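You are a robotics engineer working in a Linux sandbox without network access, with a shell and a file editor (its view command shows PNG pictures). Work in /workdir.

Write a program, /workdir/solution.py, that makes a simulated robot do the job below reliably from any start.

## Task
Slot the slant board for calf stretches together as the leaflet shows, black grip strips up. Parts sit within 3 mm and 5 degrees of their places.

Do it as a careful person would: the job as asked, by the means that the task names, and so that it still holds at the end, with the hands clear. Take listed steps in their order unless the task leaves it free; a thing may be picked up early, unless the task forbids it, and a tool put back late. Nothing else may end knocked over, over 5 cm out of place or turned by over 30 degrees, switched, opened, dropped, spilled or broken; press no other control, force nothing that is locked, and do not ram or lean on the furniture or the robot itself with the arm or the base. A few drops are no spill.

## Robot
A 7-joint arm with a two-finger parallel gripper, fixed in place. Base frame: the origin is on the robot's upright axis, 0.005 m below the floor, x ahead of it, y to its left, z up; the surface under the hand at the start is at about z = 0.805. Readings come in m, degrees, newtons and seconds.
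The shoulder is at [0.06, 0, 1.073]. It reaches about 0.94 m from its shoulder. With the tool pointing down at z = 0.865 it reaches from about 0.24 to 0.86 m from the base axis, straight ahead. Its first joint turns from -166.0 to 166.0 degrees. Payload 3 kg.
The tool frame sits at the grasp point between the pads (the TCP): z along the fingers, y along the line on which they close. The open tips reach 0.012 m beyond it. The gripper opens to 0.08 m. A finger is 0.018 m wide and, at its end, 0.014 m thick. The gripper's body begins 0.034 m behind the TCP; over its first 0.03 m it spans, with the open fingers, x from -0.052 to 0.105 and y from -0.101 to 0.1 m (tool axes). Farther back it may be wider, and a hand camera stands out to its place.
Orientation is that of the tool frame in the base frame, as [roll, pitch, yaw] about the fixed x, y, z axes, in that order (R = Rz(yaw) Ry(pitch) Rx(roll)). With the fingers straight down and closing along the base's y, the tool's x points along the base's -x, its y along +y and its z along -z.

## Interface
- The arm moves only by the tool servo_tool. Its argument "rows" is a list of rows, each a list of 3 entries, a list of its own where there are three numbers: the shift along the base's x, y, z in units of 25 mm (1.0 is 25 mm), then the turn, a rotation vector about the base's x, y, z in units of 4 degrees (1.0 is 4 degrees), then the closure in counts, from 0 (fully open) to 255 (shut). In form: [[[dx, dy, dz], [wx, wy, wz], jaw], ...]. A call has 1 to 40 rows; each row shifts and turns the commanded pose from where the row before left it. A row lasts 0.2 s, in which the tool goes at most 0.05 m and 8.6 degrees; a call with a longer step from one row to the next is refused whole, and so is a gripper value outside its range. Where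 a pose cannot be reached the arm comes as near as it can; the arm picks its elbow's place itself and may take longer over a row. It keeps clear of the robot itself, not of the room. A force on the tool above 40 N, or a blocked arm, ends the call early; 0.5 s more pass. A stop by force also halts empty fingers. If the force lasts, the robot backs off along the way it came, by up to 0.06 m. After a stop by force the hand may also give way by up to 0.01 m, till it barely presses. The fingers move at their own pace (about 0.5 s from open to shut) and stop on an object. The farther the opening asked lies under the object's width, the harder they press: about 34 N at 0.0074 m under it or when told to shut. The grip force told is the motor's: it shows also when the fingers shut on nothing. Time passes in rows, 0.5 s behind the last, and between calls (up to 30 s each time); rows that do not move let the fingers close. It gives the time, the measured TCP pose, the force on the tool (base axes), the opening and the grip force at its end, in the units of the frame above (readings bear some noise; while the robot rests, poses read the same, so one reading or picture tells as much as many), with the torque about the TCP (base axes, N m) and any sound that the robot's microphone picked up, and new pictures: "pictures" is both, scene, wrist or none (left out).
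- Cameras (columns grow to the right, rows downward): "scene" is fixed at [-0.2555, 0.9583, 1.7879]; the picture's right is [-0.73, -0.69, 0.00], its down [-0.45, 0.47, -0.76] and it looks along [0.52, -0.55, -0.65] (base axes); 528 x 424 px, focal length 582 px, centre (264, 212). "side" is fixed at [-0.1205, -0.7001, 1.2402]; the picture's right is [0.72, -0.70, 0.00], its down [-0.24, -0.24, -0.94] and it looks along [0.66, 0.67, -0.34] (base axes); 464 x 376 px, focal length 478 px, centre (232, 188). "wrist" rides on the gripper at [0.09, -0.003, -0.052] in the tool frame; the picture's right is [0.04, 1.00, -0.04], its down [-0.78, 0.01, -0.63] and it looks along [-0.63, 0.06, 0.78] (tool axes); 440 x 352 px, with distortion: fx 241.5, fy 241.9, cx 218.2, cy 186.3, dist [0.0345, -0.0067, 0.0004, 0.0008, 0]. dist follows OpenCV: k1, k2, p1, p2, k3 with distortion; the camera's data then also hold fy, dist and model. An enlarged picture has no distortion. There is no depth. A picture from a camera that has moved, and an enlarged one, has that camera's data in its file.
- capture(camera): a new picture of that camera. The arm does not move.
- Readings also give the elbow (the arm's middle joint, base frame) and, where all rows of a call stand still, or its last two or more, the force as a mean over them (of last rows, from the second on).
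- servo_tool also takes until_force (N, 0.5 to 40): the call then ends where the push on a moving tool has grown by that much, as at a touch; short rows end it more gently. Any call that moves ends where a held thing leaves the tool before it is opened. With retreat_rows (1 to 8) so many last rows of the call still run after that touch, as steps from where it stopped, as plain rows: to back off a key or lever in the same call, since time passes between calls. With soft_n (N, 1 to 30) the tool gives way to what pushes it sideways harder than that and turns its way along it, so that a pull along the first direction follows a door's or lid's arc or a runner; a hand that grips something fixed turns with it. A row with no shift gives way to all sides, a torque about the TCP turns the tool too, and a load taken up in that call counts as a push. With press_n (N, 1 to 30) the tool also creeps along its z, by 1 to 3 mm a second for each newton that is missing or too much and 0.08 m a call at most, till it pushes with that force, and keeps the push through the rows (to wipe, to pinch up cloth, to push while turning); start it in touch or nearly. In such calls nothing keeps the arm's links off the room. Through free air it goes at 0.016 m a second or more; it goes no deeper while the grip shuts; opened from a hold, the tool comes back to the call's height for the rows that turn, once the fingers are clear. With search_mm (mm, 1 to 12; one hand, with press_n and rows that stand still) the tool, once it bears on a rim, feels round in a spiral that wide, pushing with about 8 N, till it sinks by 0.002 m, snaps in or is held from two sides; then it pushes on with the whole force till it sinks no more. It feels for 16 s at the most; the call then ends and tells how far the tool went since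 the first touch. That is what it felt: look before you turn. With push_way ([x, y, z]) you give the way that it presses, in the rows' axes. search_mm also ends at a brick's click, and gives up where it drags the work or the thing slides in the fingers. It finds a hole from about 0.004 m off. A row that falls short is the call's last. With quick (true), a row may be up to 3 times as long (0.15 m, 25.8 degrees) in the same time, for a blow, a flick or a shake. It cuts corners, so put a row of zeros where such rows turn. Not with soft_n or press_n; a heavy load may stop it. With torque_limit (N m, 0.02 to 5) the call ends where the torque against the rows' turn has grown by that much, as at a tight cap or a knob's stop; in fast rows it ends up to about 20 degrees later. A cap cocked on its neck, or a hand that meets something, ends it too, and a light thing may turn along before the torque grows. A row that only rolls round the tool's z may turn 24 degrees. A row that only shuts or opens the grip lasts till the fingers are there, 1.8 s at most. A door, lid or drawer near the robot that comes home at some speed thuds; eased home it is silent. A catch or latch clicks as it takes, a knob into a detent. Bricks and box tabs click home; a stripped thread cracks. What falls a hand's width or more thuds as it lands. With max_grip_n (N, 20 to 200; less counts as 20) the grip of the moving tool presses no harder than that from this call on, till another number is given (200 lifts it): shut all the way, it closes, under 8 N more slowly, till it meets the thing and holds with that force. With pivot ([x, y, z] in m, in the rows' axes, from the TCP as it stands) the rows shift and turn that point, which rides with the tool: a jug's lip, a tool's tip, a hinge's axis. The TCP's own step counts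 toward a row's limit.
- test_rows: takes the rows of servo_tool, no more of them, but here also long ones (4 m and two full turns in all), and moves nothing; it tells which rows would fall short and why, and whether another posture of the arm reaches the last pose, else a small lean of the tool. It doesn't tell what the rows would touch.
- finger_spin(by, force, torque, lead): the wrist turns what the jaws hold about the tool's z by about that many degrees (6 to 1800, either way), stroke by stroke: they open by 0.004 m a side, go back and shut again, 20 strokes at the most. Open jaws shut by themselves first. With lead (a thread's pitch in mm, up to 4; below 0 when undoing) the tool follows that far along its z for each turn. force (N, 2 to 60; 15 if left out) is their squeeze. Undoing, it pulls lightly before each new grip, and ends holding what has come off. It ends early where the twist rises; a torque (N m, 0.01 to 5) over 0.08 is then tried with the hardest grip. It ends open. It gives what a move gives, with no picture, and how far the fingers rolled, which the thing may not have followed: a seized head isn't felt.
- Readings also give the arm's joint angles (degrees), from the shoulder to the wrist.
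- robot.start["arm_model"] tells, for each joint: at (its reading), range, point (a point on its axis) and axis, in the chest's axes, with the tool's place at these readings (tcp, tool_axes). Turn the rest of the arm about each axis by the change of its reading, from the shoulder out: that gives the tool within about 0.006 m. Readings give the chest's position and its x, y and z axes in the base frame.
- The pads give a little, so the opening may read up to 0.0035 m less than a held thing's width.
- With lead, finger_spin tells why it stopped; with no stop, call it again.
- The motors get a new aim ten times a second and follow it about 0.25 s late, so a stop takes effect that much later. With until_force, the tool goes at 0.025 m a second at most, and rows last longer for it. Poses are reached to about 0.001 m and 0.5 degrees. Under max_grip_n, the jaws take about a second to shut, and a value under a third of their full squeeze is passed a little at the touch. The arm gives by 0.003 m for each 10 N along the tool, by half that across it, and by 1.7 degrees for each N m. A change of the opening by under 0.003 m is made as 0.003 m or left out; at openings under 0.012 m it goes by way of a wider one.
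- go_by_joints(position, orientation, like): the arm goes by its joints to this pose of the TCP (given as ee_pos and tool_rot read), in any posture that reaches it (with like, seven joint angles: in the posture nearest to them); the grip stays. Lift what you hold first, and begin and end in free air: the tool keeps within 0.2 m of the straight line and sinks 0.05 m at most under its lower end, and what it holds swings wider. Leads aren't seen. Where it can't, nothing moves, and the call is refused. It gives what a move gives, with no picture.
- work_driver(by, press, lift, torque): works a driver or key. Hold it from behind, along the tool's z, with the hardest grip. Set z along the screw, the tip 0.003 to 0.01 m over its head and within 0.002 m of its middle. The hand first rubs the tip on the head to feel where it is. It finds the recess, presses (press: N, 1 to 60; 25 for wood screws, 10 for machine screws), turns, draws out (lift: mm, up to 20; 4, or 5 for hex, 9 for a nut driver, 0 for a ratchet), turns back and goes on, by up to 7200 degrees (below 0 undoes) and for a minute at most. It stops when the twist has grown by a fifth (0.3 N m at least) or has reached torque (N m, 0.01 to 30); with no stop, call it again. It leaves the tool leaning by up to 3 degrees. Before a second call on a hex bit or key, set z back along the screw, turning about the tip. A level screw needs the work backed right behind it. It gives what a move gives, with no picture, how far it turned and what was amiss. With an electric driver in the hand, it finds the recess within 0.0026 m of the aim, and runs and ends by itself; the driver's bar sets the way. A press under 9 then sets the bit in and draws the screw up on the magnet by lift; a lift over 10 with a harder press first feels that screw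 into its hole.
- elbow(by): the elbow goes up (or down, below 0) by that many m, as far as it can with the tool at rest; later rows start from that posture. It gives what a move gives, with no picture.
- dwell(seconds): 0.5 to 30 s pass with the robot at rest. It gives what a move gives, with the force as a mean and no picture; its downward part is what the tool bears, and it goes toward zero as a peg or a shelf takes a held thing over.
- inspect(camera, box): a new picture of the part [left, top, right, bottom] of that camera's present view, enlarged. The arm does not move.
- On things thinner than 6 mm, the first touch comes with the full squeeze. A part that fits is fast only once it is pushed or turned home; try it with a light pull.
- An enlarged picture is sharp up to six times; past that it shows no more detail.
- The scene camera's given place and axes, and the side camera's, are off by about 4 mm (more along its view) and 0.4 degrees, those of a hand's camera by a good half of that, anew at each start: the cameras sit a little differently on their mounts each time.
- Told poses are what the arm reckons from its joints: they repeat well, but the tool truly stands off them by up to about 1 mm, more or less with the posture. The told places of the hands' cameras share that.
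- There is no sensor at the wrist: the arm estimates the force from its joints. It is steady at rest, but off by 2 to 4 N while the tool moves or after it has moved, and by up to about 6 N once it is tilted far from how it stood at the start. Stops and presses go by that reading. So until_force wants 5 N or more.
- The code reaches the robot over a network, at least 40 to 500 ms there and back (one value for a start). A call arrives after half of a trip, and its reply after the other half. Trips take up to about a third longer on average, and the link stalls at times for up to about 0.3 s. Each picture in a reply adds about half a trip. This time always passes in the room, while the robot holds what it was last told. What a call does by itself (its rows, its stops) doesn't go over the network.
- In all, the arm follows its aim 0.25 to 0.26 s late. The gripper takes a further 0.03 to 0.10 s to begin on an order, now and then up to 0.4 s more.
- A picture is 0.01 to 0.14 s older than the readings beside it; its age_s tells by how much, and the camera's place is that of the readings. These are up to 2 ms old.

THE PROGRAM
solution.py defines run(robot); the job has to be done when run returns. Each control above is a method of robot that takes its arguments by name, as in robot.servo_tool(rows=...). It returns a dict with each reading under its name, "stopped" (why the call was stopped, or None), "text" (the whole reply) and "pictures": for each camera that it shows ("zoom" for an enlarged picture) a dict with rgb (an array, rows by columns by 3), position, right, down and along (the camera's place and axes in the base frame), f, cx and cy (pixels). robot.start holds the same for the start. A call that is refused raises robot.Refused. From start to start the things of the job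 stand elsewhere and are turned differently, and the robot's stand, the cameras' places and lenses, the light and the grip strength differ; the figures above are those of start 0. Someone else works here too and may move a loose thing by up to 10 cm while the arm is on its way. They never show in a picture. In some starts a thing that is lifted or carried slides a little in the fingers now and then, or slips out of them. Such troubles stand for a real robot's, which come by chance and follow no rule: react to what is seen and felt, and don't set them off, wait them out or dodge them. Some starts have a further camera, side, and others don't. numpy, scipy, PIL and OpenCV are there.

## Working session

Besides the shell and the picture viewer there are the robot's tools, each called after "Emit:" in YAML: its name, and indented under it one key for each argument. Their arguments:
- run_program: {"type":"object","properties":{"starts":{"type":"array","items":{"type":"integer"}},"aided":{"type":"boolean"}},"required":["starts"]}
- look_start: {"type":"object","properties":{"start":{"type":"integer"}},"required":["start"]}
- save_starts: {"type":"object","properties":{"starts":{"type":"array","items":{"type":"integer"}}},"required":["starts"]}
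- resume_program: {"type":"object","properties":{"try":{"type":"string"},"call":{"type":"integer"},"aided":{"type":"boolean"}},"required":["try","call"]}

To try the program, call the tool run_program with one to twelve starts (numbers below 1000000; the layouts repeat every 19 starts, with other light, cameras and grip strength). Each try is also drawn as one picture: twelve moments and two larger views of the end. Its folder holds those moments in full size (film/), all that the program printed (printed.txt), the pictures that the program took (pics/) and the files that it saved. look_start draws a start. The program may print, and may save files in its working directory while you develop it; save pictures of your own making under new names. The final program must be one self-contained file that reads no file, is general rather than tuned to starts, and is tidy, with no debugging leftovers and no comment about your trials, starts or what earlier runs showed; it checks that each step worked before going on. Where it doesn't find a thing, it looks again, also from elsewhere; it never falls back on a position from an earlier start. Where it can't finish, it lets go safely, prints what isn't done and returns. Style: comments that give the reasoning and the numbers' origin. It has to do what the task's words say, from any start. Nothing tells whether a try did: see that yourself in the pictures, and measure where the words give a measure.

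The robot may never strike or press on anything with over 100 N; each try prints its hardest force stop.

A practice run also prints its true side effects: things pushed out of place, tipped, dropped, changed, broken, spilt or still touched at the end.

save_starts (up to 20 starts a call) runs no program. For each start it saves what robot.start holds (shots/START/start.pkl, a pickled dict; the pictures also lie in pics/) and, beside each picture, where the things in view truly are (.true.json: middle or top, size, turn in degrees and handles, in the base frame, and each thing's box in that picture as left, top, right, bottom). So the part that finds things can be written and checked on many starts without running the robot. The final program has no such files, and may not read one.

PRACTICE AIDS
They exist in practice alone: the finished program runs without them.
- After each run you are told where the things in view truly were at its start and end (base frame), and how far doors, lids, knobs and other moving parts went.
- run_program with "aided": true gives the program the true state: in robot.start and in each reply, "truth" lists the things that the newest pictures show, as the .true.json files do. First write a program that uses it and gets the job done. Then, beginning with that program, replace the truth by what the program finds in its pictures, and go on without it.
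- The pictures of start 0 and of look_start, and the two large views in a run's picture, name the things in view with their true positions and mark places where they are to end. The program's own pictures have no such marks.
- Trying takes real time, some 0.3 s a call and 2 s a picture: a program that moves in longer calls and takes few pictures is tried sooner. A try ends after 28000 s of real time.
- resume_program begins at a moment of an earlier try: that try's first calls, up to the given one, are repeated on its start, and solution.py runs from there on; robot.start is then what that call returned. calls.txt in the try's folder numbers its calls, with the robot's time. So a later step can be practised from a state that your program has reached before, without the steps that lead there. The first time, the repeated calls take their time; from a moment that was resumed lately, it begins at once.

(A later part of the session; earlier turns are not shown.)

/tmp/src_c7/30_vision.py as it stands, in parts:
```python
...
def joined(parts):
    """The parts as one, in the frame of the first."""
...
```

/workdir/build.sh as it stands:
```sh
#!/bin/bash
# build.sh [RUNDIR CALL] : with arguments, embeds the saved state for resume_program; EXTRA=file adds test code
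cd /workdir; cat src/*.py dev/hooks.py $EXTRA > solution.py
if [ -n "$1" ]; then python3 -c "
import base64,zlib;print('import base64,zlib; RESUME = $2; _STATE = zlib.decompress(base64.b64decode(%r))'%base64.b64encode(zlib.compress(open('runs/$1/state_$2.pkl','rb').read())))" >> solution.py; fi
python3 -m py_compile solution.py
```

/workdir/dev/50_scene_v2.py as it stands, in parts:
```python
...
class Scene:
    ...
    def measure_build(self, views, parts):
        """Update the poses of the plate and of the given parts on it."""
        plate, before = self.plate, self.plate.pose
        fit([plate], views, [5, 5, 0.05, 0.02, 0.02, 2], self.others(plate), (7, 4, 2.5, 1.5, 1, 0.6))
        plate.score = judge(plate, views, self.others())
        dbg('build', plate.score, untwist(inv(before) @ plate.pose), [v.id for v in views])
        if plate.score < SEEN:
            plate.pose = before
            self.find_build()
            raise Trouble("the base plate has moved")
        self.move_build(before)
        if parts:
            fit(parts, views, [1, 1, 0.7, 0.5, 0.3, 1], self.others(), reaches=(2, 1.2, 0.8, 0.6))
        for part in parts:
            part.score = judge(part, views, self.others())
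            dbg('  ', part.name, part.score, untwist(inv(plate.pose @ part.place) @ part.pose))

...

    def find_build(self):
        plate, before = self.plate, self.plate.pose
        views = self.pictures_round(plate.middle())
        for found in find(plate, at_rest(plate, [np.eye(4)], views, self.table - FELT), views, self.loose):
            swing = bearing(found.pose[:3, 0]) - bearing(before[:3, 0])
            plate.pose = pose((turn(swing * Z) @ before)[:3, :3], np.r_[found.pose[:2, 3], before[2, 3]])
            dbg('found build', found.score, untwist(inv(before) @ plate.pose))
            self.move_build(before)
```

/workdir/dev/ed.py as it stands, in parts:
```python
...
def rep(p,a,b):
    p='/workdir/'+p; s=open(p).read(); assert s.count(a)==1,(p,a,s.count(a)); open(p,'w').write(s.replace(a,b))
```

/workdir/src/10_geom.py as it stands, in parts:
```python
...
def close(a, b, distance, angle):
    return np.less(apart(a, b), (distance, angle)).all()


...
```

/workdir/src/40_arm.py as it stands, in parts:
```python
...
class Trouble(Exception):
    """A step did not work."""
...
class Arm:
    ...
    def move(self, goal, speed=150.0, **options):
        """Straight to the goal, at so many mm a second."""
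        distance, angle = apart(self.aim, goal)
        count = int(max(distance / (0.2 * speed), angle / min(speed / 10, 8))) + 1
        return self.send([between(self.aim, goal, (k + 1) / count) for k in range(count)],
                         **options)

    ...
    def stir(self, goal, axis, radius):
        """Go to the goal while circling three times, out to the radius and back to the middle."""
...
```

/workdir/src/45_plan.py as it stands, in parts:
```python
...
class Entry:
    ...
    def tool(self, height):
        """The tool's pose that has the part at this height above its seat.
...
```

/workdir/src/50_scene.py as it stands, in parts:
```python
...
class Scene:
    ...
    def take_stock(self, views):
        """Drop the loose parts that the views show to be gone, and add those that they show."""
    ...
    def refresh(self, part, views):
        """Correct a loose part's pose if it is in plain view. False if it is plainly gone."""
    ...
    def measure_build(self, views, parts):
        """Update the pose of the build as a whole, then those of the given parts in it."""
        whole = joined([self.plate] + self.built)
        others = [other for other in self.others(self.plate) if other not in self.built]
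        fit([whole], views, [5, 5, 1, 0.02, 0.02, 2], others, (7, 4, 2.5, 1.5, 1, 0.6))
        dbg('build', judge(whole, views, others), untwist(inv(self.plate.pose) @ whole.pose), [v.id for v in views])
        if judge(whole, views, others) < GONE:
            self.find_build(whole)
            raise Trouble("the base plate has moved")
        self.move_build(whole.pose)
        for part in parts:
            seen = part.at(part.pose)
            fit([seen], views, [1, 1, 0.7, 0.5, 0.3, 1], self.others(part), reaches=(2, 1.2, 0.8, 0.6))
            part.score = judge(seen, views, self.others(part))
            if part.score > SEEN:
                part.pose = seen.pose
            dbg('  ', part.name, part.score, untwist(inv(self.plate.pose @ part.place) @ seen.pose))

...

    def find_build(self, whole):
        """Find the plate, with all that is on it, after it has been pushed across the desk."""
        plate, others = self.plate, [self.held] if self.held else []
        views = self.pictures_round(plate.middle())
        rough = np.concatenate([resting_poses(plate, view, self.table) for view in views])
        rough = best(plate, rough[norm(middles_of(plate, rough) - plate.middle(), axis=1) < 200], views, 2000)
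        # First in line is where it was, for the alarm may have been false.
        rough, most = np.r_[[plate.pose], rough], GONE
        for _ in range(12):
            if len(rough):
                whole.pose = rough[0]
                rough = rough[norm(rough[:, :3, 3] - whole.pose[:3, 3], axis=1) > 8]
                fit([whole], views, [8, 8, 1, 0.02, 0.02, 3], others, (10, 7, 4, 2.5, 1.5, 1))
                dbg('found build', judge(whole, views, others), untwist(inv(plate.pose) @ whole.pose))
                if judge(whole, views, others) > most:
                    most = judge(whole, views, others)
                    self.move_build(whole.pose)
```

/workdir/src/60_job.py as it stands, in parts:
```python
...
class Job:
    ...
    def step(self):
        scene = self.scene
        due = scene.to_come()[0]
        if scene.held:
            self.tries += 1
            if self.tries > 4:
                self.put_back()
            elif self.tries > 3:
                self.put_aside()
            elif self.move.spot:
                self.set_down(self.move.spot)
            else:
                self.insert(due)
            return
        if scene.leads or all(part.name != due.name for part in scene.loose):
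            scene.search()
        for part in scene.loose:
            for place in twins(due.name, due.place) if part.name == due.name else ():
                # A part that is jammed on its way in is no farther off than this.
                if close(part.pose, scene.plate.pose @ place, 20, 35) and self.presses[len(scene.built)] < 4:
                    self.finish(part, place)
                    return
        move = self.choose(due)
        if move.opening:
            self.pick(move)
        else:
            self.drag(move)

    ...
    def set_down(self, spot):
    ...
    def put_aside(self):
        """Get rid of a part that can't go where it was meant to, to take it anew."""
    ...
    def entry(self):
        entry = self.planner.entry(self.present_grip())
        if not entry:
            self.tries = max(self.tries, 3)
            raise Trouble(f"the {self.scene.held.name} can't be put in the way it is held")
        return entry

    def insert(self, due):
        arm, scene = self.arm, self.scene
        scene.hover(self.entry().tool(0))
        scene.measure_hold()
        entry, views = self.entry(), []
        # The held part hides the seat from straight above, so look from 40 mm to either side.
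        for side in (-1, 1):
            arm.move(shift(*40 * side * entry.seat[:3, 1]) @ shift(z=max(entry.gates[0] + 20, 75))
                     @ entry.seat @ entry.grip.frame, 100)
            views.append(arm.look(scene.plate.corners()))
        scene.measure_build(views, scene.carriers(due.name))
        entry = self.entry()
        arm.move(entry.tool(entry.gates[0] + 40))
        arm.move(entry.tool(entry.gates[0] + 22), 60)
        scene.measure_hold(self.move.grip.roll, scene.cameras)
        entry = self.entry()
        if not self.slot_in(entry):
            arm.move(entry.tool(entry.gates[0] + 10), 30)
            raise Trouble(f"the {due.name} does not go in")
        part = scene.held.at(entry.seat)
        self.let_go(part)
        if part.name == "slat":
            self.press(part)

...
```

```bash
cd /workdir && cat src/35_find.py src/55_planner.py; grep -hE '^   (tall rib|low rib|wedge|slat|heel bar) 0' runs/0{1[5-9],2,3}*/trace.txt | awk '{n=$1; s=($2=="rib"||$2=="bar")?$3:$2; c[n]++; if(s<0.5)l[n]++; if(s<0.38)g[n]++} END{for(k in c)print k,c[k],l[k],g[k]}'; grep -cE '^   (tall rib|low rib|wedge|slat|heel bar) 0\.[0-3]' runs/0{1[5-9],2,3}*/trace.txt | grep -v ':0'
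```

```text
# --------------------------------------------------------------------------------------
# Finding: each straight line in a picture may be an edge of the part that is sought.
# --------------------------------------------------------------------------------------

# Scores of find(), which count colours too: look-alikes in the room stay below CLEAR.
CLEAR, LIKELY = 0.57, 0.48
NO_POSES = np.zeros((0, 4, 4))


def segments(view, table):
    """The rays to both ends of each straight line that is over 30 mm long on the table."""
    if view.segments is None:
        red, green, blue = np.moveaxis(16 * np.sqrt(view.rgb), -1, 0)
        found = [cv2.createLineSegmentDetector(0, 0.8, 0.6, 1.0).detect(tone.astype(np.uint8))[0]
                 for tone in ((red + green + blue) / 3, np.clip(128 + red - blue, 0, 255))]
        pixels = np.concatenate([np.zeros((0, 1, 4))] + [f for f in found if f is not None])
        rays = view.rays(pixels.reshape(-1, 2, 2))
        rays = rays[rays[..., 2].max(1) < -0.5]
        spots = view.meet(rays, table)
        view.segments = rays[norm(spots[:, 1] - spots[:, 0], axis=1) > 30]
    return view.segments


def resting_poses(part, view, table):
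    """The poses that come of sliding and turning the part where it rests, until one of its
    edges covers a line in the picture."""
    rays, frames = segments(view, table), [NO_POSES]
    normals = unit(np.cross(rays[:, 0], rays[:, 1]))
    for start, end, ridge in part.shape.lines:
        start, end = carry(part.stretched(), [start, end])
        way, length = unit(end - start), norm(end - start)
        if part.pose[2, :3] @ ridge < 0.5:
            continue
        # The edge has to lie in the plane of the two rays, which it does at two headings.
        spread = np.arccos(np.clip(-normals[:, 2] * way[2] / norm(normals[:, :2], axis=1)
                                   / norm(way[:2]), -1, 1))
        for side, along in itertools.product((-1, 1), np.arange(12, length - 10, 4)):
            angles = bearing(normals.T) - bearing(way) + side * np.degrees(spread)
            axes = Rotation.from_rotvec(np.outer(angles, Z), degrees=True).as_matrix()
            point = start + along * way
            spots = view.meet(rays, point[2])
            moves = np.tile(np.eye(4), (len(rays), 1, 1))
            moves[:, :3, :3], moves[:, :3, 3] = axes, spots.mean(1) - axes @ point
            fits = 0.4 * norm(spots[:, 1] - spots[:, 0], axis=1) < min(along, length - along)
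            frames.append(moves[fits] @ part.pose)
    return np.concatenate(frames)


def middles_of(part, frames):
    return (frames @ np.r_[part.at(np.eye(4)).middle(), 1])[:, :3]


def best(part, frames, views, count):
    return frames[np.argsort(-likeness(part, frames, views))[:count]]


def polish(part, frames, views, slack):
    """The likeliest of the poses, after they have been jiggled by less and less."""
    dice = np.random.default_rng(0)
    middle = shift(*part.at(np.eye(4)).middle())
    for share, count in ((1, 8), (0.7, 6), (0.5, 4), (0.3, 2)):
        steps = np.r_[[np.zeros(6)], dice.normal(size=(40, 6)) * slack * share]
        jiggles = middle @ twists(steps) @ inv(middle)
        frames = (best(part, frames, views, count)[:, None] @ jiggles).reshape(-1, 4, 4)
    return part.at(best(part, frames, views, 1)[0], part.held)


def resting(part, up, height):
    """The part on a level surface, with its middle over the origin and the given axis up."""
    stance = turn(180 * X if up[2] < 0 else 90 * np.cross(up, Z))
    x, y, _ = part.at(stance).middle()
    return part.at(shift(-x, -y, height - part.at(stance).corners()[:, 2].min()) @ stance)


def at_rest(part, ups, views, table):
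    """Rough poses of a part that rests level, with one of the given axes up, on the table
    or on something as thick as the plate."""
    rough = [NO_POSES]
    for up, view in itertools.product(ups, views):
        if len(segments(view, table)):
            frames = resting_poses(resting(part, up, table + FELT), view, table)
            frames = best(part, frames, [view], 800)
            # One picture can't tell the height, so the others get a choice along its rays.
            sight = middles_of(part, frames) - view.eye
            for rise in range(-16, 17, 8):
                rough.append(frames.copy())
                rough[-1][:, :3, 3] += rise * sight / sight[:, 2:]
    return np.concatenate(rough)


def line_in_room(rays, view, views, table):
    """The ends of a line of the picture, at the heights where the other views see it too."""
    heights = table + np.arange(-3.0, 200, 3)
    ends = view.meet(rays[:, None], heights[:, None])
    # Every pair of heights that is no steeper than 50 degrees.
    first, last = np.nonzero(abs(heights[:, None] - heights) < 1.2 * norm(ends[0, 0] - ends[1, 0]))
    support = np.zeros(len(first))
    for other in views:
        local = carry(inv(other.pose), ends).astype(np.float32)
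        a, b = local[..., :2] / np.maximum(local[..., 2:], 1)
        along = b[last] - a[first]
        x, y = (a[first] + along * np.linspace(0.05, 0.95, 6, dtype=np.float32)[:, None, None]).T
        support += other.look_up(x, y, other.direction(*along.T)[:, None], 0)[0].mean(1)
    return np.array([ends[0, first[support.argmax()]], ends[1, last[support.argmax()]]])


def lines_in_room(part, view, views, table, known):
    """The 30 boldest lines of the picture that may be edges of the part: they have its colour
    on one side, and lie neither on the desk nor on a known part."""
    rays, lines = segments(view, table), []
    if not len(rays):
        return lines
    helpers = sorted(views, key=lambda other: norm(other.eye - view.eye))[1:5]
    starts, ends = np.swapaxes(view.project(view.eye + 100 * rays), 0, 1)
    pixels, side = np.linspace(starts, ends, 10), 2.5 * unit(ends - starts)[:, ::-1] * (1, -1)
    left, right = (sample(view.rgb, pixels + way).mean(0) for way in (side, -side))
    colour = np.maximum(view.colours(left), view.colours(right))[part.shape.colours[-1]]
    for k in np.argsort(-colour * norm(np.log((left + 15) / (right + 15)), axis=1) * norm(ends - starts, axis=1))[:120]:
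        points = np.linspace(*line_in_room(rays[k], view, helpers, table), 5)
        if points[:, 2].max() > table + 9 and all(depth_in(points, other.solids()).min() < -5 for other in known):
            lines.append(points[[0, -1]])
    return lines[:30]


def leaning(part, views, table, known):
    """Rough poses of a part that lies any way at all: rolled about each line in the room."""
    rolls = np.array([turn(angle * X) for angle in range(0, 360, 15 if part.name in BARS else 5)])
    rolls = np.r_[rolls, turn(180 * Y) @ rolls]
    edges = [(part.scale * norm(end - start),
              inv(pose(np.c_[unit(end - start), unit(ridge), unit(np.cross(end - start, ridge))],
                       part.scale * (start + end) / 2)))
             for start, end, ridge in part.shape.lines if start[1] > 0 or part.name == "wedge"]
    rough = [NO_POSES]
    for view in views:
        for start, end in lines_in_room(part, view, views, table, known):
            way, level = unit(end - start), unit(np.cross(Z, end - start))
            line = pose(np.c_[way, level, np.cross(way, level)], (start + end) / 2) @ rolls
            line, frames = line[line[:, :3, 1] @ unit(view.eye - start) > -0.6], [NO_POSES]
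            for length, back in edges:
                play = (length - norm(end - start) + 8) * (norm(end - start) > length / 3)
                frames += [line @ (shift(slide) @ back) for slide in np.arange(3 - play / 2, play / 2, 6)]
            frames = np.concatenate(frames)
            lowest = (frames[:, 2, :3] @ part.shape.corners.T).min(1) * part.scale + frames[:, 2, 3]
            rough.append(best(part, frames[lowest > table - 12], [view], 200))
    return np.concatenate(rough)


def find(part, rough, views, known, wanted=1):
    """Up to `wanted` such parts near the rough poses, besides the known ones; surest first."""
    middles = middles_of(part, rough)
    scores, found, chosen = likeness(part, rough, views), [], []
    for other in known:
        scores[depth_in(middles, other.solids()) > -4] = 0
    for rank in range(30 * wanted):
        if scores.max(initial=0) < (0.12 if len(chosen) < wanted else 0.55 * chosen[-1].score):
            break
        k = scores.argmax()
        alike = (norm(middles - middles[k], axis=1) < 14) & (abs(rough[:, :, 0] @ rough[k, :, 0]) > 0.99)
        alike &= rough[:, :, 2] @ rough[k, :, 2] > 0.9
        first = scores[k]
        scores[alike] = 0
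        near = sorted(views, key=lambda view: norm(view.eye - middles[k]))
        near = [view for view in near if view.shows(part.at(rough[k]).corners()).mean() > 0.6][:5]
        if len(near) > 1:
            guess = polish(part, rough[alike], near, [2, 2, 3, 2, 2, 1.5])
            guess.rough, guess.rank = first, rank
            fit([guess], near, [5, 5, 5, 2, 2, 3], known, scale_slack=1e-6 if known else 0.05)
            guess.score = np.sqrt(judge(guess, near, known) * likeness(guess, guess.pose[None], views)[0])
            found.append(guess)
        chosen = []
        for guess in sorted(found, key=lambda guess: -guess.score):
            if guess.score > LIKELY and len(chosen) < wanted and not clash(guess, known + chosen):
                chosen.append(guess)
    return chosen


class Desk:
    """A map of where the desk is bare: there it has the colour that prevails round the
    plate, and its grain lies on the same spot from one viewpoint as from the next."""

    CELL, HALF = 2.0, 900.0

    def __init__(self, views, plate, table):
        self.origin, self.table, self.stale = plate.pose[:2, 3] - self.HALF, table, False
        steps = np.arange(0, 2 * self.HALF, self.CELL)
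        xs, ys = np.meshgrid(self.origin[0] + steps, self.origin[1] + steps, indexing="ij")
        places = np.dstack([xs, ys, 0 * xs + table])
        plans, seen = [], []
        for view in views:
            pixels = view.project(places)
            plans.append(np.log(sample(view.rgb, pixels) + 8) @ View.OPPONENT.T)
            seen.append(view.shows(places.reshape(-1, 3)).reshape(xs.shape))
        ring = abs(depth_in(places + 5 * Z, plate.solids()) + 25) < 15
        colour = np.median(np.concatenate([plan[ring & mask] for plan, mask in zip(plans, seen)]), 0)
        odd = [norm((cv2.blur(plan, (3, 3)) - colour) / (0.6, 0.11, 0.16), axis=2) > 1 for plan in plans]
        grains = [plan[..., 0] - cv2.GaussianBlur(plan[..., 0], (0, 0), 2) for plan in plans]
        grains = [grain / np.sqrt(cv2.blur(grain ** 2, (9, 9)) + 1e-6) for grain in grains]
        agree, pairs = 0.0, 0.1
        for a, b, mask_a, mask_b in zip(grains, grains[1:], seen, seen[1:]):
            # The arm's told poses may be a cell out against each other.
            fits = [cv2.blur(a * np.roll(b, step, (0, 1)), (19, 19))
                    for step in itertools.product((-1, 0, 1), repeat=2)]
            agree, pairs = agree + np.max(fits, 0) * (mask_a & mask_b), pairs + (mask_a & mask_b)
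        # Small gaps in the agreement are just places where the grain is faint.
        level = cv2.morphologyEx(np.uint8(agree / pairs > 0.3), cv2.MORPH_CLOSE, np.ones((13, 13)))
        bare = (level > 0) & (np.sum(np.logical_and(odd, seen), 0) < 0.4 * np.sum(seen, 0))
        # How far it is from each cell to the nearest thing or edge.
        self.room = self.CELL * cv2.distanceTransform(bare.astype(np.uint8), cv2.DIST_L2, 3)
        # What is not bare, but has bare desk round it, is a thing of unknown height.
        top = np.zeros(bare.shape, np.uint8)
        if self.room.max() > 10:
            cv2.fillConvexPoly(top, cv2.convexHull(np.argwhere(self.room.T > 10).astype(np.int32)), 1)
        self.clutter = top & ~bare
        # How far it is to the desk's edge, up to 140 mm, which a part that falls hardly rolls.
        self.inland = (self.CELL * cv2.distanceTransform(top, cv2.DIST_L2, 3)).clip(max=140)
        self.spots = places[::10, ::10][self.room[::10, ::10] > 20]

    def below(self, points, values):
        cells = np.clip((points[..., :2] - self.origin) / self.CELL, 0, len(values) - 1).astype(int)
        return values[cells[..., 0], cells[..., 1]]

    def risk(self, points):
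        """The share of the points that are over things, the lower the more. Most things on
        the desk are about 50 mm high, hardly any over 250 mm."""
        return (self.below(points, self.clutter) * ramp(points[..., 2] - self.table, 250, 50)).mean(-1)


# --------------------------------------------------------------------------------------
# Choosing grips, and spots on the desk to set parts down.
# --------------------------------------------------------------------------------------

HAND_SKETCH = thinned(hand_points(FULLY_OPEN)[hand_points(FULLY_OPEN)[:, 2] < -37], 120)
APPROACH = 45.0     # the hand comes in and leaves this far along the fingers
# A part to pick up, and how. Without a spot, it goes straight to its place in the board;
# without an opening, it is dragged to the spot.
Move = collections.namedtuple("Move", "part grip opening spot")


class Planner:
    def __init__(self, arm, scene):
        self.arm, self.scene = arm, scene
        self.failed = []    # tool poses at which a grip has failed
        self.barred = []    # and those on the way to which the arm was stopped
        self.used_spots = []    # where parts have been set down or dragged to
        self.touched = []       # where drags have begun

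    def hand_fits(self, tool, opening, parts):
        """Whether the hand is clear of the parts and the desk. Where the desk isn't bare there
        may be the parts' stands, which are up to 30 mm high."""
        desk, own = self.scene.desk, hand_points(round(opening))
        points = carry(tool, own)
        floor = np.where(own[:, 2] > -37, -1.5, np.where(desk.below(points, desk.clutter), 32, 8))
        return (points[:, 2] - self.scene.table > floor).all() and hand_clears(tool, opening, parts)

    def tilt_fits(self, tool, table):
        """Low over the desk, a tilt of over 60 degrees brings the wrist's joints too near it."""
        return tilt_of(tool) < np.interp(tool[2, 3] - table, (60, 88, 130), (60, 76, 92))

    def failures(self, part):
        return sum(norm(tool[:3, 3] - part.middle()) < 80 for tool in self.failed)

    def opening_for(self, part, grip, obstacles):
        """The widest opening with which the hand can come in for the grip, or None. Where
        grips have failed, something unseen may be in the way, so the fingers keep closer."""
        tool = part.pose @ grip.rolled
        others = [other for other in obstacles if other is not part and not other.held]
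        rooms = (8, 5, 3, 1.6)[min(self.failures(part), 2):]
        openings = [min(grip.width + 2 * room, FULLY_OPEN) for room in rooms]
        if (self.tilt_fits(tool, self.scene.table) and self.hand_fits(tool, openings[-1], others)
                and self.arm.reaches(tool) and not any(close(tool, other, 60, 25) for other in self.barred)):
            top = max(other.corners()[:, 2].max() for other in others + [part])
            way_up = self.arm.way_up(tool @ shift(z=-APPROACH), top + 30)
            for opening in openings:
                if (all(self.hand_fits(tool @ shift(z=-back), opening, others) for back in (0, 15, 30, APPROACH))
                        and all(hand_clears(frame, opening, others + [part]) for frame in way_up)):
                    return opening
        return None

    def cost(self, part, grip):
        """A grip is dearer where one like it has failed, and with the camera turned outwards.
        At a toppled part it is dearer, too, with the hand tilted far or low over things."""
        tool = part.pose @ grip.rolled
        failures = sum(close(tool, other, 15, 12) for other in self.failed)
        cost = grip.cost + 3 * failures + abs(self.arm.polar(tool)[3] - 20) / 100
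        if lean(part.pose) > 20:
            cost += max(tilt_of(tool) - 45, 0) / 10 + 10 * self.scene.desk.risk(carry(tool, HAND_SKETCH))
        return cost

    def entry(self, grip):
        """How the part that is due gets to its seat with this grip, or None."""
        arm, scene = self.arm, self.scene
        due, build = scene.to_come()[0], [scene.plate] + scene.built
        entries = [Entry(due, seat, grip, build[-1].name)
                   for seat in twins(due.name, scene.seat(due.name, due.place))]
        for entry in sorted(entries, key=lambda entry: abs(arm.polar(entry.tool(0))[3] - 20)):
            # 3 mm short of the end, where a fingertip is meant to be all but touching.
            tool = entry.tool(entry.stop + 3)
            if arm.reaches(tool) and self.hand_fits(tool, grip.width, build):
                return entry
        return None

    def fitting_move(self, part, obstacles):
        """The best way to take the part so that it can go straight to its place, or None."""
        found, least = None, np.inf
        due = part.name == self.scene.to_come()[0].name
        grips = [grip for grip in fitting_grips(part.name, part.scale)
                 if self.tilt_fits(part.pose @ grip.frame, self.scene.table)]
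        for cost, k in sorted((self.cost(part, grip), k) for k, grip in enumerate(grips)):
            opening = cost < least and self.opening_for(part, grips[k], obstacles)
            if opening and (not due or self.entry(grips[k])):
                cost += 5 / (opening - grips[k].width)
                if cost < least:
                    found, least = Move(part, grips[k], opening, None), cost
        return found

    def moves(self, part, obstacles, most_turns):
        """Grips, openings and stances for setting the part down with at most so many quarter
        turns left: the best one for each way of the hand, in order of merit."""
        options = []
        for grips, up in itertools.product(all_grips(part.name, part.scale), stances(part.name)):
            left = turns_left(part.name, up)
            tilts = np.degrees(np.arccos(np.clip(-grips[0].frame[:3, 2] @ np.c_[part.pose[2, :3], up], -1, 1)))
            if left <= most_turns and tilts.max() < 92:
                options.append((self.cost(part, grips[0]) + 10 * left + tilts @ tilts / 2000, grips, up))
        for _, grips, up in sorted(options, key=lambda option: option[0]):
            placed = resting(part, up, 0).pose
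            for grip in sorted(grips, key=lambda grip: self.cost(part, grip)) if self.failed else grips:
                own = hand_points(round(grip.width))
                if (self.tilt_fits(placed @ grip.frame, 0)
                        and (carry(placed @ grip.frame, own)[:, 2] > np.where(own[:, 2] > -37, 0, 8)).all()):
                    opening = self.arm.spare_reach(part.pose @ grip.frame) > 0 and self.opening_for(part, grip, obstacles)
                    if opening:
                        yield grip, opening, up
                        break

    def can_go_on(self, part, obstacles):
        """Whether the part, lying as given, could be put in or turned nearer to upright."""
        left = turns_left(part.name, part.pose[2, :3])
        return any(self.moves(part, obstacles, left - 1)) if left else self.fitting_move(part, obstacles)

    def spot_for(self, part, grip, up):
        """The part as it will stand on the bare desk, or None. The hand has to get there,
        and get at it again when its turn comes."""
        arm, scene, desk = self.arm, self.scene, self.scene.bare_desk()
        model = resting(part, up, 0)
        hand = carry(model.pose @ grip.frame, HAND_SKETCH)
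        options = []
        for heading in range(0, 360, 15):
            outline, low = (desk.spots[:, None] + carry(turn(heading * Z), points)
                            for points in (model.outline(), hand))
            # What stands may topple, so it wants more room than a bar that lies.
            room = desk.below(outline, desk.room).min(1).clip(max=20 + model.corners()[:, 2].max() / 6)
            worth = (room - 600 * desk.risk(low) - norm(desk.spots - part.middle(), axis=1) / 50
                     - (norm(desk.spots - arm.shoulder, axis=1) - 650).clip(0) / 6)
            worth += desk.below(desk.spots, desk.inland) / 6
            # A spot that has been used may be why the part has to be moved again.
            worth -= 30 * sum(norm((desk.spots - spot)[:, :2], axis=1) < 50 for spot in self.used_spots)
            options += [(worth[k], heading, desk.spots[k]) for k in np.flatnonzero(room > 6)]
        obstacles = [other for other in scene.others(part) if not other.held]
        obstacles += itertools.takewhile(lambda other: other.name != part.name, scene.to_come())
        tried = set()
        for _, heading, spot in sorted(options, key=lambda option: -option[0]):
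            placed = part.at(shift(*spot) @ turn(heading * Z) @ model.pose)
            placed.set_aside, region = True, (heading, *spot // 80)
            if region not in tried and arm.reaches(placed.pose @ grip.frame):
                tried.add(region)
                if (all(depth_in(placed.outline(), other.solids()).max() < -12 for other in obstacles)
                        and self.opening_for(placed, grip, obstacles) and self.can_go_on(placed, obstacles)):
                    return placed
            if len(tried) > 120:
                break
        return None

    def detour(self, part):
        """A move that sets the part down nearer to upright, or at least with room round it."""
        scene = self.scene
        left = turns_left(part.name, part.pose[2, :3])
        for most_turns in (left - part.set_aside, left + 1):
            for grip, opening, up in itertools.islice(self.moves(part, scene.others(), most_turns), 8):
                spot = self.spot_for(part, grip, up)
                if spot:
                    return Move(part, grip, opening, spot)
        return None

    def slides(self, part, headings):
        """Shifts of a lying part that keep it on the desk and off other parts, best first.
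        Unless it heads for the bare desk it goes 40 mm at most, for it may push something."""
        desk, outline, options = self.scene.bare_desk(), part.outline(150) + 2 * Z, []
        solids = [planes for other in self.scene.others(part) for planes in other.solids()]
        for heading in headings:
            cost, way = 0, carry(turn(heading * Z), X)
            front = outline @ way > part.middle() @ way
            for length in range(10, 200, 10):
                step = length * way
                room, gap = desk.below(outline + step, desk.room), -depth_in(outline + step, solids).max()
                if gap < -1:
                    break
                cost += 0.5 + 2 * (room == 0).mean()
                inland = desk.below(outline + step, desk.inland)
                if (inland > 0).mean() > 0.9 and length > 20 and (length <= 40 or (room[front] > 0).mean() > 0.8):
                    worth = 2 * room.clip(max=20).mean() + min(gap, 40) / 2 + inland.mean() / 10
                    worth -= 20 * sum(norm(part.middle() + step - spot) < 25 for spot in self.used_spots)
                    options.append((cost - worth, step))
        return [step for _, step in sorted(options, key=lambda option: option[0])]

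    def touches(self, part, point):
        """The ways for the shut fingertips to get to a point at the part, most upright first."""
        tools = [shift(*point) @ tool_axes(heading) @ sunk(0, pitch)
                 for pitch in (0, 20, -20, 30, -30, 40, -40) for heading in range(0, 360, 15)]
        tools.sort(key=lambda tool: 5 * tilt_of(tool) + abs(self.arm.polar(tool)[3] - 20))
        grips = [Grip(inv(part.pose) @ tool, 0) for tool in tools]
        return [grip for grip in grips if self.opening_for(part, grip, self.scene.others())]

    def drag(self, part):
        """A move that slides a lying part to where there is room, under the shut fingertips.
        A bar may be stuck in a gap, so it is rather pushed from one end."""
        others, middle = self.scene.others(part), part.middle()
        (below,), (above,) = passage(middle[None], Z, part.solids())
        if not 0 < above - below < 45:
            return None
        ends = [unit(side * part.pose[:3, 0] * (1, 1, 0)) for side in (1, -1) if part.name in BARS]
        ways = [(middle - (BARS[part.name][0] * part.scale + 20) * way, [bearing(way)]) for way in ends]
        ways.append((middle + above * Z, range(0, 360, 15)))
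        # Once it is off what it leans on, it will lie on the nearest of its faces.
        up = max(np.r_[part.pose[:3, :3].T, -part.pose[:3, :3].T], key=lambda axis: axis[2])
        level = turn_about(middle, unit(np.cross(up, Z)) * np.degrees(np.arccos(min(up[2], 1))))
        # If no slide promises a grip, any change is better than none. A point at which the
        # part has not followed the fingers comes last.
        options = sorted(itertools.product((True, False), ways),
                         key=lambda option: sum(norm((option[1][0] - tip)[:2]) < 20 for tip in self.touched))
        for choosy, (point, headings) in options:
            grips = self.touches(part, point)
            for step in self.slides(part, headings)[:80] if grips else ():
                stages = [part.at(shift(*share * step) @ part.pose) for share in (1, 0.75, 0.5, 0.25)]
                if not choosy or self.can_go_on(part.at(shift(*step) @ level @ part.pose), others):
                    for grip in grips:
                        if all(self.opening_for(stage, grip, others) for stage in stages):
                            return Move(part, grip, 0, stages[0])
        return None

    def choices(self):
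        """Moves (or None) in the order in which they should be made."""
        scene = self.scene
        due = scene.to_come()[0]
        free = [part for part in scene.loose if not any(lies_over(other, part) for other in scene.loose)]
        free.sort(key=lambda part: norm(part.middle() - scene.plate.middle()))
        wanted = [part for part in free if part.name == due.name]
        yield from (self.drag(part) for part in wanted if self.failures(part) > 2)
        # First what lies on the build, then what the next part would shut off from the hand.
        fixed = [scene.plate, due] + scene.built
        for part in itertools.chain((part for part in free if lies_over(part, scene.plate)),
                                    (part for part in free if not self.fitting_move(part, fixed))):
            if part in wanted:
                yield self.fitting_move(part, scene.others())
            yield self.detour(part)
        yield from (self.fitting_move(part, scene.others()) for part in wanted)
        yield from map(self.detour, wanted)
        yield from map(self.drag, wanted)
        # Last, clear away the neighbours of a wanted part.
        for part in scene.loose:
            near = [other for other in free if 0 < norm(other.middle() - part.middle()) < 180]
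            near.sort(key=lambda other: norm(other.middle() - part.middle()))
            yield from map(self.detour, near if part.name == due.name else ())
wedge 1253 20 12
slat 432 5 5
low 298 4 2
tall 308 22 12
heel 94 4 4
runs/015_start16/trace.txt:1
runs/019_start0/trace.txt:2
runs/020_start32/trace.txt:1
runs/022_start64/trace.txt:3
runs/027_start107/trace.txt:1
runs/027_start109/trace.txt:1
runs/028_start113/trace.txt:4
runs/028_start115/trace.txt:4
runs/028_start116/trace.txt:14
runs/035_start126/trace.txt:3
runs/035_start129/trace.txt:3
```

```bash
cd /workdir/dev && cat > /tmp/e.py <<'EOF'
from ed import *
rep('src/50_scene.py','''            self.find_build(whole)
            raise Trouble("the base plate has moved")''','''            self.find_build()
            raise Trouble("the build is not as it was left")''')
rep('src/50_scene.py','''    def find_build(self, whole):
        """Find the plate, with all that is on it, after it has been pushed across the desk."""
        plate, others = self.plate, [self.held] if self.held else []
''','''    def find_build(self):
        """Find the plate, which may have been pushed across the desk, and see what is still on
        it. A part that has come out has to go in again, and so have all that follow it."""
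        plate, others = self.plate, [self.held] if self.held else []
        whole = joined([plate] + self.built)
''')
s=open('/workdir/src/50_scene.py').read()
open('/workdir/src/50_scene.py','w').write(s+'''        for k, part in enumerate(self.built):
            if not (self.refresh(part, views) and close(part.pose, plate.pose @ part.place, 6, 6)):
                self.built, self.loose = self.built[:k], self.loose + self.built[k:]
                self.take_stock(views)
                break
            part.pose = plate.pose @ part.place
''')
rep('src/60_job.py','''            arm.move(entry.tool(entry.gates[0] + 10), 30)
            raise Trouble(f"the {due.name} does not go in")''','''            # Circling keeps it from taking along the part that it is stuck on.
            arm.stir(entry.tool(entry.gates[0] + 10), entry.up, 2)
            scene.find_build()
            raise Trouble(f"the {due.name} does not go in")''')
rep('src/60_job.py','''            elif self.tries > 3:
                self.put_aside()
            elif self.move.spot:
                self.set_down(self.move.spot)
            else:
                self.insert(due)
''','''            elif self.tries < 4 and self.move.spot:
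                self.set_down(self.move.spot)
            elif self.tries < 4 and scene.held.name == due.name:
                self.insert(due)
            else:
                self.put_aside()
''')
EOF
PYTHONPATH=. python3 /tmp/e.py; cd ..; grep -B8 -hE '^   (tall rib|low rib|wedge|slat|heel bar) 0\.[0-3]' runs/028_start11[35]/trace.txt runs/022_start64/trace.txt | grep -v '^   #' | cut -c1-120; cat dev/x_stress.py; cat dev/ev.sh dev/sum.sh
```

```text
close look heel bar 0.96 222
build 0.79 [ 0.22 -0.37  0.51  0.    0.    0.02] [226, 228]
   wedge 0.91 [ 0.12 -0.1   1.02  0.19  0.05 -0.38]
   wedge 0.92 [ 0.76 -0.27  0.77 -0.21  0.04 -0.28]
   heel bar 0.13 [ 0.91 -0.62  0.68  0.01  0.14 -0.13]
--
pressed [-0.49 -1.02 -6.73  0.02  0.09  0.23]
build 0.81 [ 0.13 -0.03 -0.05  0.    0.   -0.  ] [233, 235]
   wedge 0.9 [-0.21 -0.11  1.04  0.2   0.04 -0.37]
   wedge 0.88 [ 0.61 -0.29  0.9  -0.16  0.02 -0.29]
   heel bar 0.12 [ 0.64 -0.75  0.83 -0.03  0.12 -0.38]
--
pressed [-0.23 -1.02 -6.73 -0.08 -0.36 -0.13]
build 0.83 [ 0.04  0.33 -0.3  -0.    0.01 -0.01] [240, 242]
   wedge 0.9 [-0.59 -0.12  1.05  0.18  0.03 -0.33]
   wedge 0.88 [ 0.53 -0.35  1.01 -0.15  0.02 -0.31]
   heel bar 0.1 [ 0.36 -0.82  1.15 -0.06  0.15 -0.17]
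--
close look heel bar 0.96 253
build 0.81 [ 0.11 -0.11 -0.02 -0.    0.   -0.03] [257, 259]
   wedge 0.91 [-0.4  -0.22  0.71  0.09  0.03 -0.36]
   wedge 0.93 [ 0.69 -0.3   0.87 -0.21  0.02 -0.29]
   heel bar 0.11 [ 0.55 -0.77  1.02 -0.05  0.18 -0.51]
--
close look slat 0.87 528
build 0.89 [ 0.02  0.3  -0.51 -0.   -0.01 -0.02] [532, 534]
   wedge 0.82 [ 0.06  0.13  0.26 -0.04 -0.01 -0.08]
   wedge 0.8 [ 0.67 -0.07  0.13 -0.02 -0.02  0.05]
   slat 0.12 [-0.34 -1.04  0.29 -0.13  0.09  0.41]
--
pressed [ -0.27  -0.29 -15.88   0.11   0.15  -0.43]
build 0.9 [-0.06 -0.13 -0.12  0.   -0.01 -0.  ] [544, 546]
   wedge 0.8 [ 0.14  0.07  0.24 -0.03  0.01 -0.03]
   wedge 0.79 [ 0.72  0.01  0.18  0.02 -0.02  0.06]
   slat 0.13 [-0.25 -1.01  0.1  -0.13  0.12  0.25]
--
pressed [ -0.58  -0.14 -16.15  -0.1   -0.04   0.2 ]
build 0.88 [-0.04  0.04  0.04 -0.   -0.01 -0.01] [556, 558]
   wedge 0.82 [ 0.19 -0.01  0.25 -0.    0.02  0.05]
   wedge 0.8 [ 0.83 -0.07  0.19  0.06 -0.07  0.14]
   slat 0.11 [-0.43 -1.01 -0.13 -0.06  0.09  0.43]
--
close look slat 0.87 569
build 0.85 [ 0.12  0.01  0.28 -0.   -0.01  0.  ] [573, 575]
   wedge 0.77 [ 0.09 -0.02  0.24 -0.   -0.    0.1 ]
   wedge 0.8 [ 0.81 -0.21  0.26  0.06 -0.13  0.13]
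   slat 0.1 [-0.14 -0.38 -0.39 -0.14  0.05 -0.07]
--
refresh heel bar 0.9 [ 1.21 -0.68 -1.39 -0.5  -0.28  0.13]
refresh low rib 0.84 [ 1.23 -0.7  -1.23 -0.16 -0.74  0.21]
refresh slat 0.94 [-0.67 -0.57 -0.56  0.64  0.09 -0.04]
refresh slat 0.95 [ 0.77  0.46 -0.75  1.41 -0.32 -0.17]
found tall rib True 0.68 [439.36 -14.02 849.67] 178.41 4.35 105
build 0.89 [ 0.33  0.5  -0.    0.   -0.    0.01] [113, 115]
   tall rib 0.37 [ 0.66  0.11 -0.02 -0.06  0.02  0.3 ]
--
lowered [-0.42  0.11  0.46 -0.35  0.27 -0.  ] aim 0.23 stop 0.0 0.0
===== wedge 2  193 cpu 47
build 0.65 [ 0.49  0.47 -0.34 -0.    0.01 -0.18] [195, 197]
   tall rib 0.22 [-0.07 -0.38  0.09 -1.02  0.03 -0.03]
--
===== wedge 3 held 206 cpu 49
hold 0.94 [0.94] [ 0.26  0.21 -0.5  -0.01  0.26  0.  ] [208]
build 0.73 [-0.03 -0.21 -0.05  0.   -0.   -0.01] [210, 212]
   tall rib 0.3 [-0.08 -0.89 -0.09 -0.76  0.01  0.01]

# test harness: lets carried parts fall at random moments
_P_DROP = {'tall rib': 0.3, 'low rib': 0.4, 'wedge': 0.3, 'heel bar': 0.5, 'slat': 0.4}
_st = dict(rng=None, left=None, n=0)
_pick0 = Job.pick
def _pick(self, move):
    _st['left'] = None
    _pick0(self, move)
    rng = _st['rng'] = _st['rng'] or np.random.default_rng(int(abs(sum(self.arm.robot.start['pictures'].get('scene', {'position': [1]})['position'])) * 1e5) + 1)
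    if rng.random() < _P_DROP[move.part.name] * (0.25 if move.spot else 1) and _st['n'] < 5:
        _st['left'] = int(rng.integers(2, 24) if rng.random() < 0.75 else rng.integers(24, 50))
Job.pick = _pick
_lg0 = Job.let_go
def _lg(self, part): _st['left'] = None; _lg0(self, part)
Job.let_go = _lg
_send1 = Arm.send
def _send2(self, frames, **o):
    k = _st['left']
    if k is None or o: 
        if o: _st['left'] = None
        return _send1(self, frames, **o)
    if k >= len(frames):
        _st['left'] -= len(frames); return _send1(self, frames)
    _st['left'] = None; _st['n'] += 1
    path = ([self.aim] + frames + [frames[-1]] * 3)[:k + 4]
    if k > 30: _send1(self, path[1:21]); path = path[20:]; k -= 20
    rows = [[((b - a)[:3, 3] / 25).tolist(), (untwist(b @ inv(a))[3:] / 4).tolist(), self.jaw if i < k else self.counts(self.opening + 6)] for i, (a, b) in enumerate(zip(path, path[1:]))]
    self.take(self.robot.servo_tool(rows=rows)); self.aim = self.pose if self.reply['stopped'] else path[-1]
    dbg('TESTDROP', self.pose[:3, 3])
    self.take(self.robot.servo_tool(rows=[[[0, 0, 0], [0, 0, 0], 255]] * 2))
    raise Trouble('TEST DROP')
Arm.send = _send2
_att = Job.attempt
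_pr = print; _msgs = []
def print(*a, **k):
    if k or not str(a[0]).startswith('Trouble'): _pr(*a, **k)
#!/bin/bash
# ev.sh RUN : compact event list with call numbers
awk '/^ +#/{n=$1} /^=====/{s=$2" "$3; st=$(NF-2)} /^(TROUBLE|DRAG|TESTDROP|found .* False|Traceback)/ && !/TROUBLE TEST/{print n, "[" st "]", $0}' /workdir/runs/$1/trace.txt | sed -E 's/ +/ /g; s/\[ /[/g; s/TROUBLE (the )?//; s/([0-9]{2,})\.[0-9]*/\1/g' | cut -c1-${2:-110}
#!/bin/bash
# sum.sh RUN [regex] : events only
grep -E "^(${2:-TROUBLE|SLID|found build|found .* False|Traceback|real})" /workdir/runs/$1/trace.txt | sed -E 's/ +/ /g; s/\[ /[/g' | cut -c1-${3:-170}
```

```bash
cd /workdir && ./build.sh
```

```text
(no output)
```

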